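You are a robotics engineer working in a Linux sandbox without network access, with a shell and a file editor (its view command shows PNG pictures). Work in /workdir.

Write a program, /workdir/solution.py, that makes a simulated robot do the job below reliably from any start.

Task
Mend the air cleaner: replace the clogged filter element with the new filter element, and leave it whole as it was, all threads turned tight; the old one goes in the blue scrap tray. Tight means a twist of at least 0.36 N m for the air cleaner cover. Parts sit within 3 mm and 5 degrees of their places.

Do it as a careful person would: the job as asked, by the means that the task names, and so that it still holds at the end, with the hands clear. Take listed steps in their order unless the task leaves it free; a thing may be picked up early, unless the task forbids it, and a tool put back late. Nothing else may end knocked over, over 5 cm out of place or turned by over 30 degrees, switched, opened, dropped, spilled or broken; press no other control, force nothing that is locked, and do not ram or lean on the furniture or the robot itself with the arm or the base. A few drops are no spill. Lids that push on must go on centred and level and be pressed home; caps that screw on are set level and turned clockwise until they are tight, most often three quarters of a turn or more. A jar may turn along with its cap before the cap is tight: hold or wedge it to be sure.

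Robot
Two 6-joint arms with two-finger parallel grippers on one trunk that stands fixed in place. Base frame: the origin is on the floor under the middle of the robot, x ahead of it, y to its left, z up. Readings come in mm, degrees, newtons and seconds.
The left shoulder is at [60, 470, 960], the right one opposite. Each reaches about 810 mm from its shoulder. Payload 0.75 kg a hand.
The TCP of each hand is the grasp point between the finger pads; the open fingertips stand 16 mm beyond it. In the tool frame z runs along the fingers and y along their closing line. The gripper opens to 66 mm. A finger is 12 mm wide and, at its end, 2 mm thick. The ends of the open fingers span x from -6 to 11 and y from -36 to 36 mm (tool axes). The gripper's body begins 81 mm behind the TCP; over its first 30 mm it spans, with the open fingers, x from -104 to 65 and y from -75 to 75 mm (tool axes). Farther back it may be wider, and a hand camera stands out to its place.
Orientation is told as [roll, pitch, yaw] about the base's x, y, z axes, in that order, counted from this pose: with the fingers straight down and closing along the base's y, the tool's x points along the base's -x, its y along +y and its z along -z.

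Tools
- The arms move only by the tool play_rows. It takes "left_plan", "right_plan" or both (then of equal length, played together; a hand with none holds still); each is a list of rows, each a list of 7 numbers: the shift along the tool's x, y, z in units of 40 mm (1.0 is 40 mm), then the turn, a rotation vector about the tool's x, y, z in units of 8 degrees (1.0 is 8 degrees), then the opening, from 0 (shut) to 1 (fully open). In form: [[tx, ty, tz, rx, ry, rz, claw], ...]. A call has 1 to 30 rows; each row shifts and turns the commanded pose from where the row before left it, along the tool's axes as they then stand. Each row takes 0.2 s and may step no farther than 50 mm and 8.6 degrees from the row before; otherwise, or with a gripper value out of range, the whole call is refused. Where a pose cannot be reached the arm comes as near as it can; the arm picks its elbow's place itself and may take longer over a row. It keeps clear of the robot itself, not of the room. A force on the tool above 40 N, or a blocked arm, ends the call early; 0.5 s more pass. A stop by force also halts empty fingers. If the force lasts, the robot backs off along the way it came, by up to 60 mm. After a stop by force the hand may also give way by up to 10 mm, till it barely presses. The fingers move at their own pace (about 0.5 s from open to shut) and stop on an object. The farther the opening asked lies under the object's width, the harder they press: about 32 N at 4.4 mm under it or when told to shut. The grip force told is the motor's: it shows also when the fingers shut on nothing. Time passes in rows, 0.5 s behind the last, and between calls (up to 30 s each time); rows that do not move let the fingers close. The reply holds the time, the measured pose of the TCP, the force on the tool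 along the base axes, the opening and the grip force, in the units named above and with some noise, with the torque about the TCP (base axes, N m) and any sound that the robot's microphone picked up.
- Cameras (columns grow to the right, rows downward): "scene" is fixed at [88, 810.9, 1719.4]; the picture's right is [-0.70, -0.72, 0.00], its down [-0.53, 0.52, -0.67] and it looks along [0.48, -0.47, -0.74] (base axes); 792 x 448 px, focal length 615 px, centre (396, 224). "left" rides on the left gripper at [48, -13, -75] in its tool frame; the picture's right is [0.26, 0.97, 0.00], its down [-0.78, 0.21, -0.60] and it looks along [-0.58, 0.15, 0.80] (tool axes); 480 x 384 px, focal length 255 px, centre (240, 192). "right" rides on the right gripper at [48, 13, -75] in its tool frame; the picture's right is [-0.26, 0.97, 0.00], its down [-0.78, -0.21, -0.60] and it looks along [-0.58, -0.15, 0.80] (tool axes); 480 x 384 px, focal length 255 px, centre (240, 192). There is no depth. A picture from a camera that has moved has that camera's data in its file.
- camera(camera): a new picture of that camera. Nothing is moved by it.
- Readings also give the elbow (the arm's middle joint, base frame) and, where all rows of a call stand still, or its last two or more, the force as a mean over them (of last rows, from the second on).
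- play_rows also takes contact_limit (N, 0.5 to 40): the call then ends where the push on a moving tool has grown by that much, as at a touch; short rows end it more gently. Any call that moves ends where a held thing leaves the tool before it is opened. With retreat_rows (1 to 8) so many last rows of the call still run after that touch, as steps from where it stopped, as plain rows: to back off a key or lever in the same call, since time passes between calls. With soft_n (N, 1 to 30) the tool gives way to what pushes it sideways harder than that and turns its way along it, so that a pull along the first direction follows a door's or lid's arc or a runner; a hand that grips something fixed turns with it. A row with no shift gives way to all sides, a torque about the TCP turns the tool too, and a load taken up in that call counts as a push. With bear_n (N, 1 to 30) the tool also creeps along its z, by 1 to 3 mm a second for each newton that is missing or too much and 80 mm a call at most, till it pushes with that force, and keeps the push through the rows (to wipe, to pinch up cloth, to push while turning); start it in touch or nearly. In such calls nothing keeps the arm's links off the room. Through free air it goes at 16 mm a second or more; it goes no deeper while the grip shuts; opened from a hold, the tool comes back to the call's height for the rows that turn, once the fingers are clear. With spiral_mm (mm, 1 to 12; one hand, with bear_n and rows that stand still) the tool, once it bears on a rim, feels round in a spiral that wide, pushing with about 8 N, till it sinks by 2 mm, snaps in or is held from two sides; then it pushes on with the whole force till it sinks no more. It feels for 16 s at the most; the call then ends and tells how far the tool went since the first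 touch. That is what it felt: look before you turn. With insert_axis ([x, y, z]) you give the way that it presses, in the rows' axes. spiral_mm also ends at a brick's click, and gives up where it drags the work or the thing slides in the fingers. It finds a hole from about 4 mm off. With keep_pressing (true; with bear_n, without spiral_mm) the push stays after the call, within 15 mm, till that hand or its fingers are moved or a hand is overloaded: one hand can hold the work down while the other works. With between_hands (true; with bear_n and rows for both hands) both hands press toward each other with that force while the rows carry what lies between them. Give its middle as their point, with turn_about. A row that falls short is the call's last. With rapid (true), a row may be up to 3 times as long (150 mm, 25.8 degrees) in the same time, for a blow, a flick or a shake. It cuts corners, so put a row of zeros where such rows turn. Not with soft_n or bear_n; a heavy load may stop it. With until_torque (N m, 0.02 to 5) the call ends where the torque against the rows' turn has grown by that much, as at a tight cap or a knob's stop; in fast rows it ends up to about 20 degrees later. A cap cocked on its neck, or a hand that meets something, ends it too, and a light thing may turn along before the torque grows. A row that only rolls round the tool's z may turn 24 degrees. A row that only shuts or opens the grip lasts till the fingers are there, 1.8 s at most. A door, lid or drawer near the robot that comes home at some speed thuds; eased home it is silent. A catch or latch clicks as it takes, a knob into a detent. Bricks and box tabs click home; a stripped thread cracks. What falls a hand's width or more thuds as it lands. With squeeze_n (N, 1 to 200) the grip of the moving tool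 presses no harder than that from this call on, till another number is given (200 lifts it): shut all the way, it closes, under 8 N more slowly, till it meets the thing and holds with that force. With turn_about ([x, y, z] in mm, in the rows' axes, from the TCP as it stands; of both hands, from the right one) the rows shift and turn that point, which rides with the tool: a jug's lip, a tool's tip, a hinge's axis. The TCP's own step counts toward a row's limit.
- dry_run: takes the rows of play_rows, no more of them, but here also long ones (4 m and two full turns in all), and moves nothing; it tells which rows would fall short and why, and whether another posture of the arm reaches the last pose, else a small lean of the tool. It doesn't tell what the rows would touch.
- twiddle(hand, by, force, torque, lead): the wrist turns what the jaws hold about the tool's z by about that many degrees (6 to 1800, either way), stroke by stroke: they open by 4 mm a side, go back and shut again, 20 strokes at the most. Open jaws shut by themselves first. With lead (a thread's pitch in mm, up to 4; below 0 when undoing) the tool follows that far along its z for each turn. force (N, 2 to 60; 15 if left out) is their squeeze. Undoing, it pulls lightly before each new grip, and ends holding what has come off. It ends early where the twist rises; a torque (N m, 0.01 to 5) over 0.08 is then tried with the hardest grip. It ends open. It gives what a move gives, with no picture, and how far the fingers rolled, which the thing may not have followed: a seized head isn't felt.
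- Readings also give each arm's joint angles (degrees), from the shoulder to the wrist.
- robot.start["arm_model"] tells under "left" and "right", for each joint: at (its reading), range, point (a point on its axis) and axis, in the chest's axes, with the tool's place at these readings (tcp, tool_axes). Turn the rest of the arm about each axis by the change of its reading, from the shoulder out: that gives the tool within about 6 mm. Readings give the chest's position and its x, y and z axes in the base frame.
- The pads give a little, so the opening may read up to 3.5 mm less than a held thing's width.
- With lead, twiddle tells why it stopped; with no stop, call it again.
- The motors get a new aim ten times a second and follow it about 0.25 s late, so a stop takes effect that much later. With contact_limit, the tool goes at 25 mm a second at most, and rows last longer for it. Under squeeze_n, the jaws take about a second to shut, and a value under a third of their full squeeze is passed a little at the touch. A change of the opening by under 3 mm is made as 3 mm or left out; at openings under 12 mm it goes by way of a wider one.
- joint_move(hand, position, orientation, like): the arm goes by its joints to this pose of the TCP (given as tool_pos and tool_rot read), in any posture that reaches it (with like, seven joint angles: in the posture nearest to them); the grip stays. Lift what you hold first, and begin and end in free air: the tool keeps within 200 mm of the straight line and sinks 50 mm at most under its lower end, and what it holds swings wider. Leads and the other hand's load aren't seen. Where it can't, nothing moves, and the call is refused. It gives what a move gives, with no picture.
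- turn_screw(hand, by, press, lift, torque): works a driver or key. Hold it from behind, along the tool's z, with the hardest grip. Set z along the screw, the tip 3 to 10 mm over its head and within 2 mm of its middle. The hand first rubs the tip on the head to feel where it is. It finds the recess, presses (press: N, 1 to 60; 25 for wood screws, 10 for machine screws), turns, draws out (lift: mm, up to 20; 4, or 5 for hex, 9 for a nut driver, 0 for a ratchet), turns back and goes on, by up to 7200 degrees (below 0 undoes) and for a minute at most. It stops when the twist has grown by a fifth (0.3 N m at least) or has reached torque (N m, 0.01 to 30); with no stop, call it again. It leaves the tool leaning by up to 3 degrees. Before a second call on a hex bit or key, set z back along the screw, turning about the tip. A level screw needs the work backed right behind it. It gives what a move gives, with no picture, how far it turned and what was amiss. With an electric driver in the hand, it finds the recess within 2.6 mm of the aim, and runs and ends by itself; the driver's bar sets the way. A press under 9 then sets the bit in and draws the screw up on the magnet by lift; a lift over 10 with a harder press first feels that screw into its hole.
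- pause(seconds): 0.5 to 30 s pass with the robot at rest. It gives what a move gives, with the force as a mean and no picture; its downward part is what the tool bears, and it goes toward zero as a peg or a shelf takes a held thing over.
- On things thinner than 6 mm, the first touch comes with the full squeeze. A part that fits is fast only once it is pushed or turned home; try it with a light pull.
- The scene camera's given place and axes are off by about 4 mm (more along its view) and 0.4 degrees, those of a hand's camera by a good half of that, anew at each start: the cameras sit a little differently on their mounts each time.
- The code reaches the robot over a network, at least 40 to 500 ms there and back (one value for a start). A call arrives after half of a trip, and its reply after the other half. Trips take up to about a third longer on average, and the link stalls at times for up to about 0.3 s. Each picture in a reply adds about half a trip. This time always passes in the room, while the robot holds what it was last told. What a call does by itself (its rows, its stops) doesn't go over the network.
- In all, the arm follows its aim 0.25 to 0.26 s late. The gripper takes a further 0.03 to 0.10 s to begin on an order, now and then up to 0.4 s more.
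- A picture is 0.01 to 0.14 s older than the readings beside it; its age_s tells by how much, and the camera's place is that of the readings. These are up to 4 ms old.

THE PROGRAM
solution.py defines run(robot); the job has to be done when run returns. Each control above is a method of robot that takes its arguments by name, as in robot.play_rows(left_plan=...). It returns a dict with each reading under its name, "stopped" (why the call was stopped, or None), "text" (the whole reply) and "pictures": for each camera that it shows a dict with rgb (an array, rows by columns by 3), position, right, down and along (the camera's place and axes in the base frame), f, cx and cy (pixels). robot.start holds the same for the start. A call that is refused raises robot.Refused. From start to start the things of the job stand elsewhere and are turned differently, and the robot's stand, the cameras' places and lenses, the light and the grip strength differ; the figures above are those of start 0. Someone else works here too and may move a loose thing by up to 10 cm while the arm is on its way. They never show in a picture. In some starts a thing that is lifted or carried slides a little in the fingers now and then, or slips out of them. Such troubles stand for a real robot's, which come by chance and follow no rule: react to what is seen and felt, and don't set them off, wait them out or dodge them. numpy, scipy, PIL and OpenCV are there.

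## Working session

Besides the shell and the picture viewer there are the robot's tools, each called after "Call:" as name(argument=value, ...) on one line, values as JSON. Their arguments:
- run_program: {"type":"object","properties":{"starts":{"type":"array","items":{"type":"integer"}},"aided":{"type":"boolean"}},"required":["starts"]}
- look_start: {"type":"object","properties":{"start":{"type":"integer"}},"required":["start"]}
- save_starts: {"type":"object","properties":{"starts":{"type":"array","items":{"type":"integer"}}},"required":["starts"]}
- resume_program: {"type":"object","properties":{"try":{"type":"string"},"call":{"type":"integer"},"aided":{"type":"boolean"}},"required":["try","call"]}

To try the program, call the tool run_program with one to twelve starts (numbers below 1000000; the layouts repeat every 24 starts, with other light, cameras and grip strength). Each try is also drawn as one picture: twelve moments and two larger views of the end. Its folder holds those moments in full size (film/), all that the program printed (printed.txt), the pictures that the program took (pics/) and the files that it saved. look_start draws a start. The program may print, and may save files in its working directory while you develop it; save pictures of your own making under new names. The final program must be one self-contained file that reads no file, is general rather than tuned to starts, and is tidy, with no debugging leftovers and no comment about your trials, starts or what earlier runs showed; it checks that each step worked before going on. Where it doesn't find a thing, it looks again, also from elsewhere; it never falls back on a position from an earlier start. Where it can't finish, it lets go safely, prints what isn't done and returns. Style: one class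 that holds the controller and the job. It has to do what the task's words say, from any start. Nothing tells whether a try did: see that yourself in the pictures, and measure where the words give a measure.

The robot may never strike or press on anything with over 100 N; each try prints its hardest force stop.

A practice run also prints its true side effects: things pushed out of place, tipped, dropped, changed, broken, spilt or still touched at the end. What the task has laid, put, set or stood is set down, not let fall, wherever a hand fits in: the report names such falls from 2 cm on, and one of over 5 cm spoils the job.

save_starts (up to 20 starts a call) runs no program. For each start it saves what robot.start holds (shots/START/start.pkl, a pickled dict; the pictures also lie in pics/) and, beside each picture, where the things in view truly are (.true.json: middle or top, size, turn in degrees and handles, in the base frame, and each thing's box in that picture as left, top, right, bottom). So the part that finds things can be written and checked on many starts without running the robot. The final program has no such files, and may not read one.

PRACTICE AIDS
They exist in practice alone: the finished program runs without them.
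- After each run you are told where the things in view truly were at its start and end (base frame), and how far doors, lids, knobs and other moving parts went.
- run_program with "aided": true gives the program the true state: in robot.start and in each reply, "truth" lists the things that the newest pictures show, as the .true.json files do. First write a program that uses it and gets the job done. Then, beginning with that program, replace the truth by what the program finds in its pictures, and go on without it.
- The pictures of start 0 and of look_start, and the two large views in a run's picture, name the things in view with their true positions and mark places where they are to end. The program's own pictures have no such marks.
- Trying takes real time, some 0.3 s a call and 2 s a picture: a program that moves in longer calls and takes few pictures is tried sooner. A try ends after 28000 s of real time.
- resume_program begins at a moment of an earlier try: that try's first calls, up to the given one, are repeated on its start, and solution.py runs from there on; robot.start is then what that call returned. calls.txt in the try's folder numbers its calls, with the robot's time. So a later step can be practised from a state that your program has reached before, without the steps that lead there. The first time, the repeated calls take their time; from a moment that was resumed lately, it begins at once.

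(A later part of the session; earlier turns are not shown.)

View /workdir/dev/a.jpg

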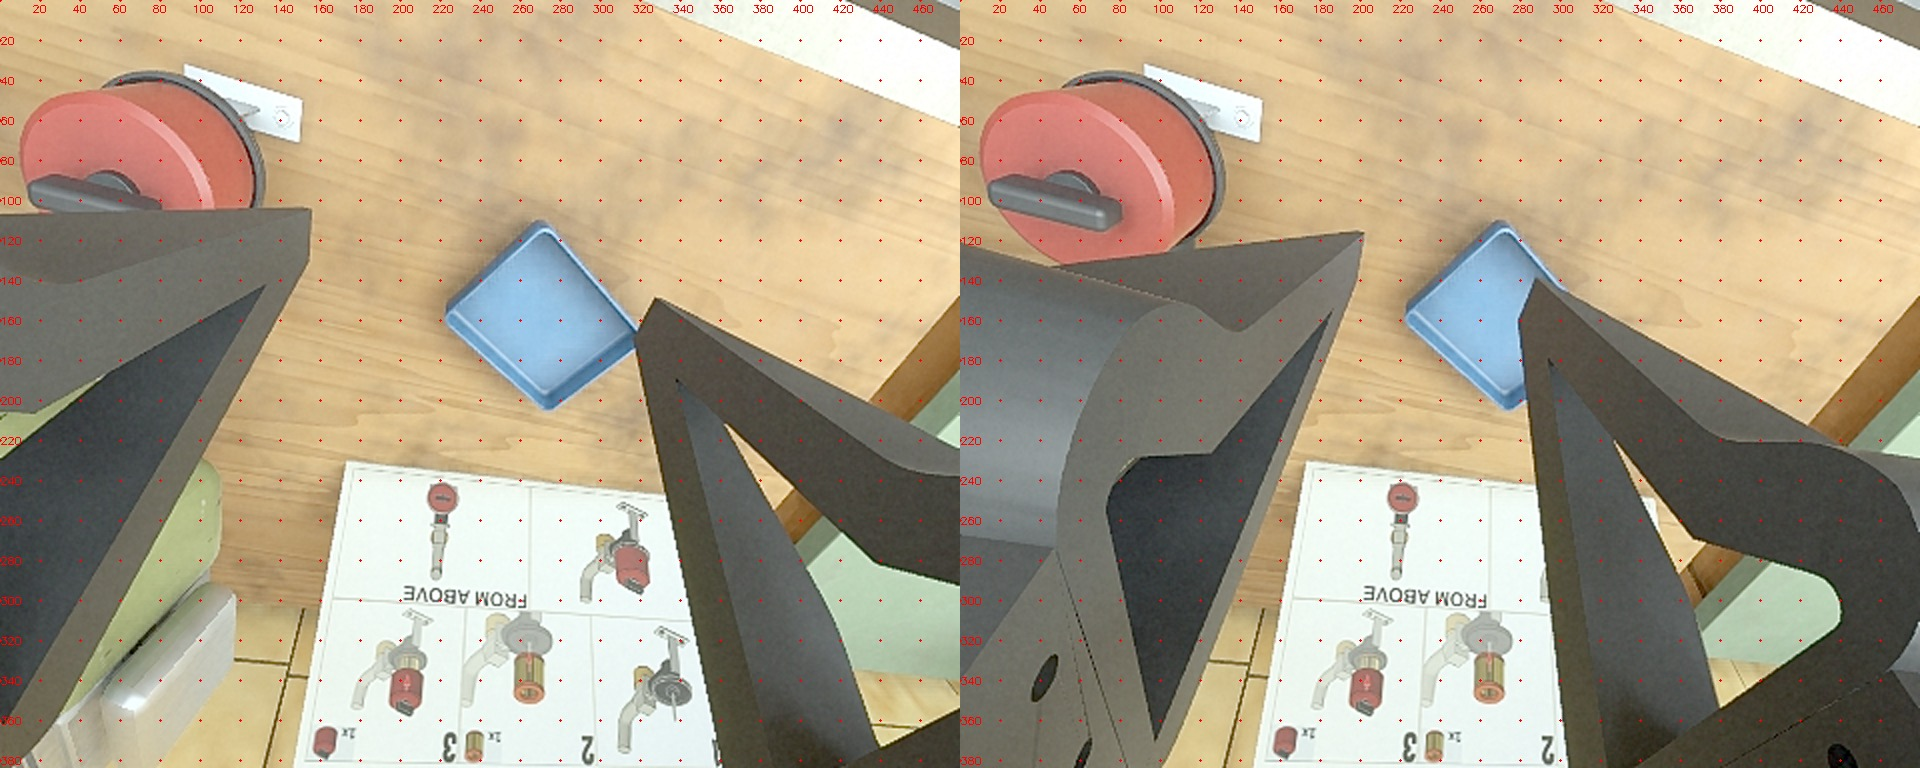

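View /workdir/dev/b.jpg

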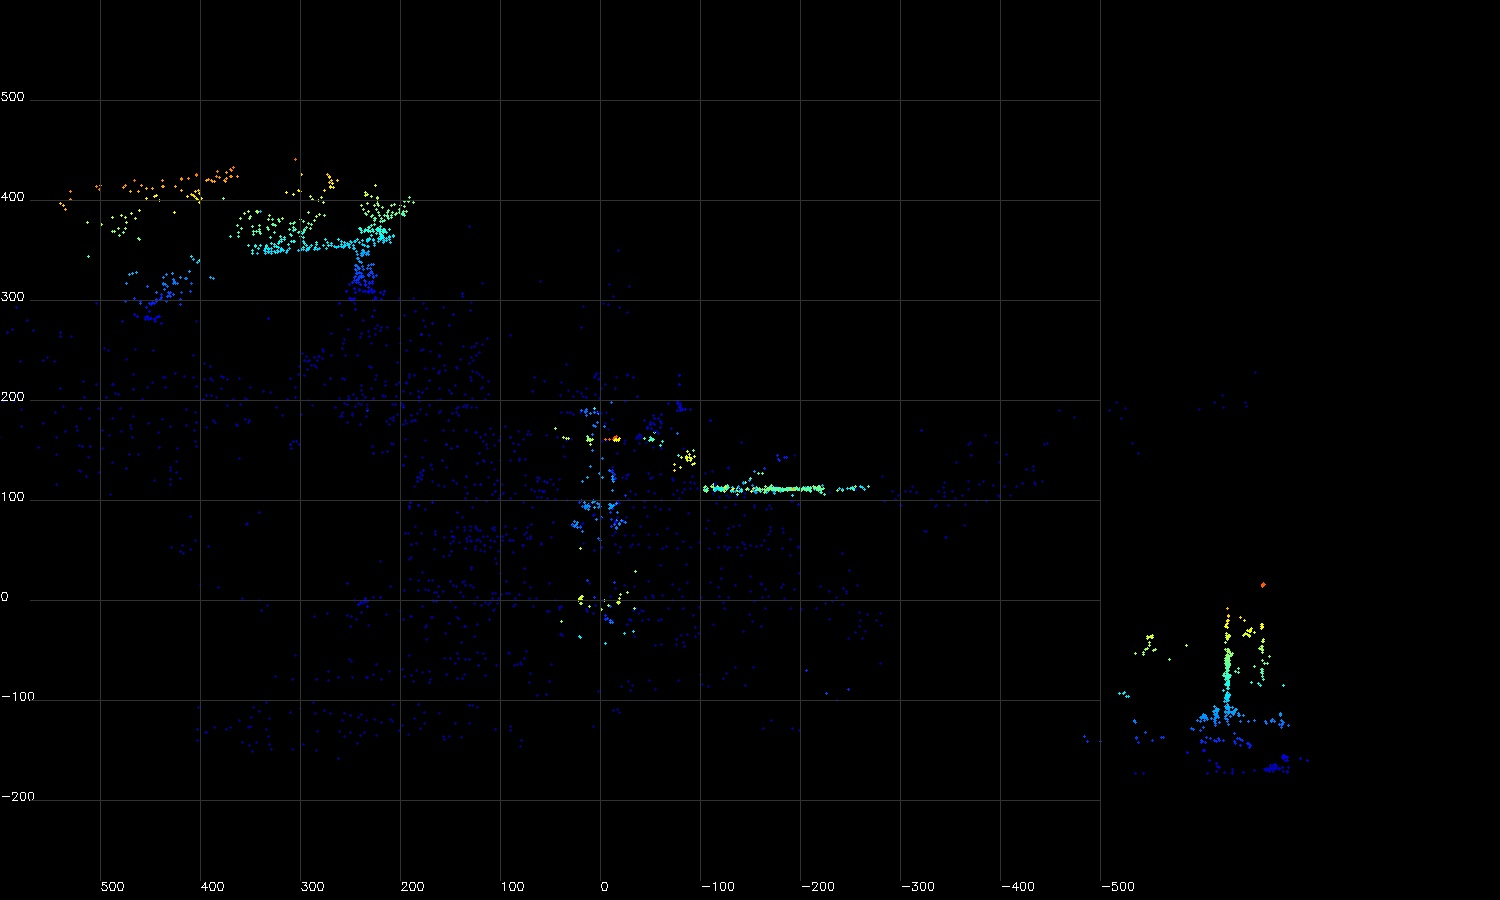

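```bash
cd /workdir; ls; ls dev runs; cat dev/core0.py
```

```text
dev
pics
runs
shots
solution.py
start0
dev:
a.jpg
b.jpg
base.py
core0.py
dims.py
fitk.py
fr.py
kin.py
m0.jpg
m1.jpg
m2.jpg
m3.jpg
mont.py
ov.py
sfm.py
t.py
vis0.py
z.py

runs:
003_start1
004_start1
005_start1
006_start1
007_start1
008_start1
009_start1
import pickle, numpy as np, cv2
from scipy.spatial.transform import Rotation as Rot
np.set_printoptions(precision=1, suppress=True, linewidth=200)
DOWN=np.diag([-1.,1,-1])
def spin(v): return Rot.from_rotvec(v,degrees=True).as_matrix()
def angle(R): return Rot.from_matrix(R).as_rotvec(degrees=True)
class X:
    def __init__(s,robot):
        s.r=robot; s.now=robot.start; s.log=[]; s.out=open('out.txt','w')
        s.model=pickle.loads(AM)
        s.off={'left':np.array([-1.09,0.03,-0.27,1.1,3.75,1.42]),'right':np.array([0.41,-0.26,0.34,0.78,0.95,1.99])}
        s.sh={h:np.array(s.model[h]['point'][1])+[0,0,960] for h in s.off}
        s.cmd={h:s.read(h) for h in s.off}
        s.claw={h:0 if s.now[h+'_finger_force']>3 else min(1,s.now[h+'_gripper_width']/66) for h in s.off}
    def say(s,*a): print(*a,file=s.out,flush=True)
    def read(s,h): return np.array(s.now[h+'_tool_pos']),Rot.from_euler('xyz',s.now[h+'_tool_rot'],degrees=True).as_matrix()@DOWN
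    def fk(s,h,q):
        m=s.model[h]; R=np.eye(3); t=np.array([0,0,960.])
        for k,v in zip((0,1,3,4,5,6),q):
            a=np.array(m['axis'][k]); p=np.array(m['point'][k]); Q=spin(a/np.linalg.norm(a)*(v-m['at'][k]))
            t=R@(p-Q@p)+t; R=R@Q
        return R,t
    def skew(s,h,q):
        (A,a),(B,b)=s.fk(h,q+s.off[h]),s.fk(h,q); D=A@B.T
        return D,a-D@b
    def ik(s,h,p,R):
        w=p-200*R[:,2]-s.sh[h]; az=np.degrees(np.arctan2(w[1],w[0])); d=np.linalg.norm(w); el=np.degrees(np.arcsin(w[2]/d))
        up=el+np.degrees(np.arccos(np.clip((305.94**2+d*d-300**2)/(2*305.94*d),-1,1)))
        fo=el-np.degrees(np.arccos(np.clip((300**2+d*d-305.94**2)/(600*d),-1,1)))
        M=(spin([0,0,az])@spin([0,-fo,0])).T@R@DOWN@spin([0,90,0])
        a,b,c=Rot.from_matrix(M).as_euler('XYX',degrees=True)
        if abs(a)>90: a,b,c=a-np.sign(a)*180,-b,c-np.sign(c)*180
        sg=-1 if h=='left' else 1
        return np.array([sg*az,78.69-up,up-fo+11.31,sg*a,b,sg*c])
    def tool(s,h):
        D,d=s.skew(h,np.delete(s.now[h+'_joint angles'],2)); p,R=s.read(h)
        return D@p+d,D@R
    def frame(s,h,p):
        d=p-s.sh[h]; return spin([0,0,np.degrees(np.arctan2(d[1],d[0]))])
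    def pose(s,h,p,side,lean,roll): return s.frame(h,p)@Rot.from_euler('XYZ',[side,-lean,roll],degrees=True).as_matrix()@DOWN
    def angles(s,h,p,R): return Rot.from_matrix(s.frame(h,p).T@R@DOWN).as_euler('XYZ',degrees=True)*[1,-1,1]
    def rec(s,tag,o,h=None):
        if 'left_tool_pos' in o: s.now=o
        s.log.append((tag,h,dict(o),dict(s.cmd)))
        if h:
            p,R=s.tool(h)
            s.say(len(s.log),tag,h[0],'t',o['clock'],'at',p,s.angles(h,p,R),'lag',s.read(h)[0]-s.cmd[h][0],'F',o[h+'_wrist_force'],'T',o[h+'_wrist_torque'],'w',o[h+'_gripper_width'],o[h+'_finger_force'],o['stopped'] or '',*[l for l in o['text'].split('\n') if not l.startswith(('left','right','clock','chest'))])
        return o
    def save(s): pickle.dump(s.log,open('log.pkl','wb'))
    def drive(s,h,p,R,step=30,turn=8,hold=0,tag='go',**kw):
        p0,Ra=s.cmd[h]; a0,a1=s.angles(h,p0,Ra),s.angles(h,p,R)
        n=int(max(1,np.ceil(np.linalg.norm(p-p0)/step),np.ceil((np.abs(a1-a0).sum()+np.linalg.norm(angle(s.frame(h,p).T@s.frame(h,p0)))*1.3)/turn)))
        path=[(p0,Ra)]+[(p0+(p-p0)*t,s.pose(h,p0+(p-p0)*t,*(a0+(a1-a0)*t))) for t in np.arange(1,n+1)/n]+[(p,R)]*hold
        rows=[[*map(float,A.T@(b-a)/40),*map(float,angle(A.T@B)/8),s.claw[h]] for (a,A),(b,B) in zip(path,path[1:])]
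        s.cmd[h]=(p,R)
        for i in range(0,len(rows),30):
            o=s.r.play_rows(**{h+'_plan':rows[i:i+30]},**kw)
            if o['stopped']: s.now=o; s.cmd[h]=s.read(h); break
        return s.rec(tag,o,h)
    def aim(s,h,p,R):
        D,d=s.skew(h,s.ik(h,p,R)-s.off[h]); return D.T@(p-d),D.T@R
    def go(s,h,p,ang,**k):
        p=np.array(p,float); R=s.pose(h,p,*ang)
        if np.linalg.norm(p-200*R[:,2]-s.sh[h])>600: s.say('REACH',p)
        return s.drive(h,*s.aim(h,p,R),**k)
    def settle(s,h,p,ang,tol=.7,ztol=1.5,n=8):
        p=np.array(p,float); R=s.pose(h,p,*ang)
        for i in range(n):
            a,A=s.tool(h); e=p-a; w=angle(R@A.T)
            if np.linalg.norm(e[:2])<tol and abs(e[2])<ztol and np.linalg.norm(w)<.7: break
            s.drive(h,s.cmd[h][0]+.7*e,spin(.7*w)@s.cmd[h][1],tag='settle')
    def shift(s,h,d,**k): return s.drive(h,s.cmd[h][0]+d,s.cmd[h][1],**k)
    def roll(s,h,deg,turn=12,tag='roll',**kw):
        n=int(np.ceil(abs(deg)/turn)); p,R=s.cmd[h]; s.cmd[h]=(p,R@spin([0,0,-deg]))
        o=s.r.play_rows(**{h+'_plan':[[0,0,0,0,0,-deg/n/8,s.claw[h]]]*n},**kw)
        if o['stopped']: s.now=o; s.cmd[h]=(p,R@spin([0,0,angle(R.T@s.read(h)[1])[2]]))
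        return s.rec(tag,o,h)
    def grip(s,h,c,**k): s.claw[h]=c; return s.shift(h,0,tag='grip',**k)
    def cam(s,c): return s.rec('cam',s.r.camera(camera=c))
AM= b'\x80\x04\x95\xad\x06\x00\x00\x00\x00\x00\x00}\x94(\x8c\x04left\x94}\x94(\x8c\x02at\x94]\x94(G@I\x00\x00\x00\x00\x00\x00G@\x17\xeb\x85\x1e\xb8Q\xecG?\x84z\xe1G\xae\x14{G@S\rp\xa3\xd7\n=G?\xb1\xeb\x85\x1e\xb8Q\xecG@X\xac\xcc\xcc\xcc\xcc\xcdG@H\xe2\x8f\\(\xf5\xc3e\x8c\x05range\x94]\x94(]\x94(G\xc0e\xe0\x00\x00\x00\x00\x00G@e\xe0\x00\x00\x00\x00\x00e]\x94(G\xc0Z\x00\x00\x00\x00\x00\x00G@Q\x80\x00\x00\x00\x00\x00e]\x94(G\x00\x00\x00\x00\x00\x00\x00\x00G\x00\x00\x00\x00\x00\x00\x00\x00e]\x94(G@\x00\x00\x00\x00\x00\x00\x00G@f@\x00\x00\x00\x00\x00e]\x94(G\xc0e\xe0\x00\x00\x00\x00\x00G@e\xe0\x00\x00\x00\x00\x00e]\x94(G\xc0Z@\x00\x00\x00\x00\x00G@_\x80\x00\x00\x00\x00\x00e]\x94(G\xc0e\xe0\x00\x00\x00\x00\x00G@e\xe0\x00\x00\x00\x00\x00ee\x8c\x05point\x94]\x94(]\x94(G@N\x00\x00\x00\x00\x00\x00G@}`\x00\x00\x00\x00\x00G\xc0H\x00\x00\x00\x00\x00\x00e]\x94(G@N\x00\x00\x00\x00\x00\x00G@}`\x00\x00\x00\x00\x00G\x00\x00\x00\x00\x00\x00\x00\x00e]\x94(G@N\x00\x00\x00\x00\x00\x00G@}`\x00\x00\x00\x00\x00G\x00\x00\x00\x00\x00\x00\x00\x00e]\x94(G@]\x8c\xcc\xcc\xcc\xcc\xcdG@y\x0b33333G@rC33333e]\x94(G@n\xb0\x00\x00\x00\x00\x00G@o\x1c\xcc\xcc\xcc\xcc\xcdG@s\xf4\xcc\xcc\xcc\xcc\xcde]\x94(G@sS33333G@e\xa0\x00\x00\x00\x00\x00G@t\xcefffffe]\x94(G@sA\x99\x99\x99\x99\x9aG@e\xc6fffffG@l\x86fffffee\x8c\x04axis\x94]\x94(]\x94(G\x00\x00\x00\x00\x00\x00\x00\x00G\x00\x00\x00\x00\x00\x00\x00\x00G\xbf\xf0\x00\x00\x00\x00\x00\x00e]\x94(G?\xe8\x83\x12n\x97\x8dPG?\xe4\x91\xd1N;\xcd6G\x00\x00\x00\x00\x00\x00\x00\x00e]\x94(G\x00\x00\x00\x00\x00\x00\x00\x00G\x00\x00\x00\x00\x00\x00\x00\x00G\x00\x00\x00\x00\x00\x00\x00\x00e]\x94(G?\xe8\x83\x12n\x97\x8dPG?\xe4\x91\xd1N;\xcd6G\x00\x00\x00\x00\x00\x00\x00\x00e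]\x94(G\xbf\xe4a|\x1b\xdaQ\x1aG?\xe8H\xe8\xa7\x1d\xe6\x9bG\xbf\xc1a\xe4\xf7e\xfd\x8be]\x94(G?\xe8\x83\xe4%\xae\xe62G?\xe4\x90\xff\x97$tTG\xbfR\x05\xbc\x01\xa3n/e]\x94(G?\x86R\xbd<6\x114G\xbf\x86\xf0\x06\x8d\xb8\xba\xc7G?\xef\xff.H\xe8\xa7\x1eee\x8c\x06slides\x94]\x94(\x89\x89\x89\x89\x89\x89\x89e\x8c\x03tcp\x94]\x94(G@s1\x99\x99\x99\x99\x9aG@e\xe9\x99\x99\x99\x99\x9aG@`\xa6fffffe\x8c\ttool_axes\x94]\x94(]\x94(G\xbf\xef\xff.H\xe8\xa7\x1eG?j6\xe2\xeb\x1cC-G?\x84\xafO\r\x84M\x01e]\x94(G?k\x08\x9a\x02u%FG?\xef\xff.H\xe8\xa7\x1eG?\x86\xf0\x06\x8d\xb8\xba\xc7e]\x94(G\xbf\x84\xafO\r\x84M\x01G?\x86\xf0\x06\x8d\xb8\xba\xc7G\xbf\xef\xff.H\xe8\xa7\x1eeeu\x8c\x05right\x94}\x94(h\x03]\x94(G@Ne\x1e\xb8Q\xeb\x85G@3xQ\xeb\x85\x1e\xb8G\x00\x00\x00\x00\x00\x00\x00\x00G@L\x99\x99\x99\x99\x99\x9aG?\xb9\x99\x99\x99\x99\x99\x9aG@Z\x11G\xae\x14z\xe1G@NH\xf5\xc2\x8f\\)eh\x05]\x94(]\x94(G\xc0e\xe0\x00\x00\x00\x00\x00G@e\xe0\x00\x00\x00\x00\x00e]\x94(G\xc0Z\x00\x00\x00\x00\x00\x00G@Q\x80\x00\x00\x00\x00\x00e]\x94(G\x00\x00\x00\x00\x00\x00\x00\x00G\x00\x00\x00\x00\x00\x00\x00\x00e]\x94(G@\x00\x00\x00\x00\x00\x00\x00G@f@\x00\x00\x00\x00\x00e]\x94(G\xc0e\xe0\x00\x00\x00\x00\x00G@e\xe0\x00\x00\x00\x00\x00e]\x94(G\xc0Z@\x00\x00\x00\x00\x00G@_\x80\x00\x00\x00\x00\x00e]\x94(G\xc0e\xe0\x00\x00\x00\x00\x00G@e\xe0\x00\x00\x00\x00\x00eeh\x0e]\x94(]\x94(G@N\x00\x00\x00\x00\x00\x00G\xc0}`\x00\x00\x00\x00\x00G\xc0H\x0c\xcc\xcc\xcc\xcc\xcde]\x94(G@N\x00\x00\x00\x00\x00\x00G\xc0}`\x00\x00\x00\x00\x00G\x00\x00\x00\x00\x00\x00\x00\x00e]\x94(G@N\x00\x00\x00\x00\x00\x00G\xc0}`\x00\x00\x00\x00\x00G\x00\x00\x00\x00\x00\x00\x00\x00e]\x94(G@a\x06fffffG\xc0t\xdb33333G@pp\x00\x00\x00\x00\x00e]\x94(G@l\xe333333G\xc0d|\xcc\xcc\xcc\xcc\xcdG@sQ\x99\x99\x99\x99\x9ae]\x94(G@qi\x99\x99\x99\x99\x9aG\xc0S\xb9\x99\x99\x99\x99\x9aG@t\xc333333e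]\x94(G@qY\x99\x99\x99\x99\x9aG\xc0T\x1333333G@lp\x00\x00\x00\x00\x00eeh\x17]\x94(]\x94(G\x00\x00\x00\x00\x00\x00\x00\x00G\x00\x00\x00\x00\x00\x00\x00\x00G?\xf0\x00\x00\x00\x00\x00\x00e]\x94(G\xbf\xeb\xee\xcb\xfb\x15\xb5tG?\xdf9\xc0\xeb\xed\xfaDG\x00\x00\x00\x00\x00\x00\x00\x00e]\x94(G\x00\x00\x00\x00\x00\x00\x00\x00G\x00\x00\x00\x00\x00\x00\x00\x00G\x00\x00\x00\x00\x00\x00\x00\x00e]\x94(G\xbf\xeb\xee\xcb\xfb\x15\xb5tG?\xdf9\xc0\xeb\xed\xfaDG\x00\x00\x00\x00\x00\x00\x00\x00e]\x94(G?\xdec\x1f\x8a\t\x02\xdeG?\xeb-w1\x8f\xc5\x05G?\xcd\x84M\x01:\x92\xa3e]\x94(G\xbf\xeb\xf0oiDg8G?\xdf4\xd6\xa1a\xe4\xf7G?[\xdaQ\x19\xce\x07_e]\x94(G\xbf\x83@N\xa4\xa8\xc1UG\xbf\x8bqu\x8e!\x96SG\xbf\xef\xff.H\xe8\xa7\x1eeeh ]\x94(\x89\x89\x89\x89\x89\x89\x89eh"]\x94(G@qL\xcc\xcc\xcc\xcc\xcdG\xc0TffffffG@`\x90\x00\x00\x00\x00\x00eh$]\x94(]\x94(G\xbf\xf0\x00\x00\x00\x00\x00\x00G\xbfl\xac\x081&\xe9yG?\x81\xd1N;\xcd5\xa8e]\x94(G\xbfm}\xbfH\x7f\xcb\x92G?\xef\xff.H\xe8\xa7\x1eG\xbf\x8b=\x07\xc8K]\xcce]\x94(G\xbf\x81\x9c\xe0u\xf6\xfd"G\xbf\x8bqu\x8e!\x96SG\xbf\xef\xff.H\xe8\xa7\x1eeeuu.'
def down(x,h,n,d=2.5,f=10):
    for i in range(n):
        o=x.shift(h,[0,0,-d],step=2.5,tag='down')
        if o[h+'_wrist_force'][2]>f: break
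```

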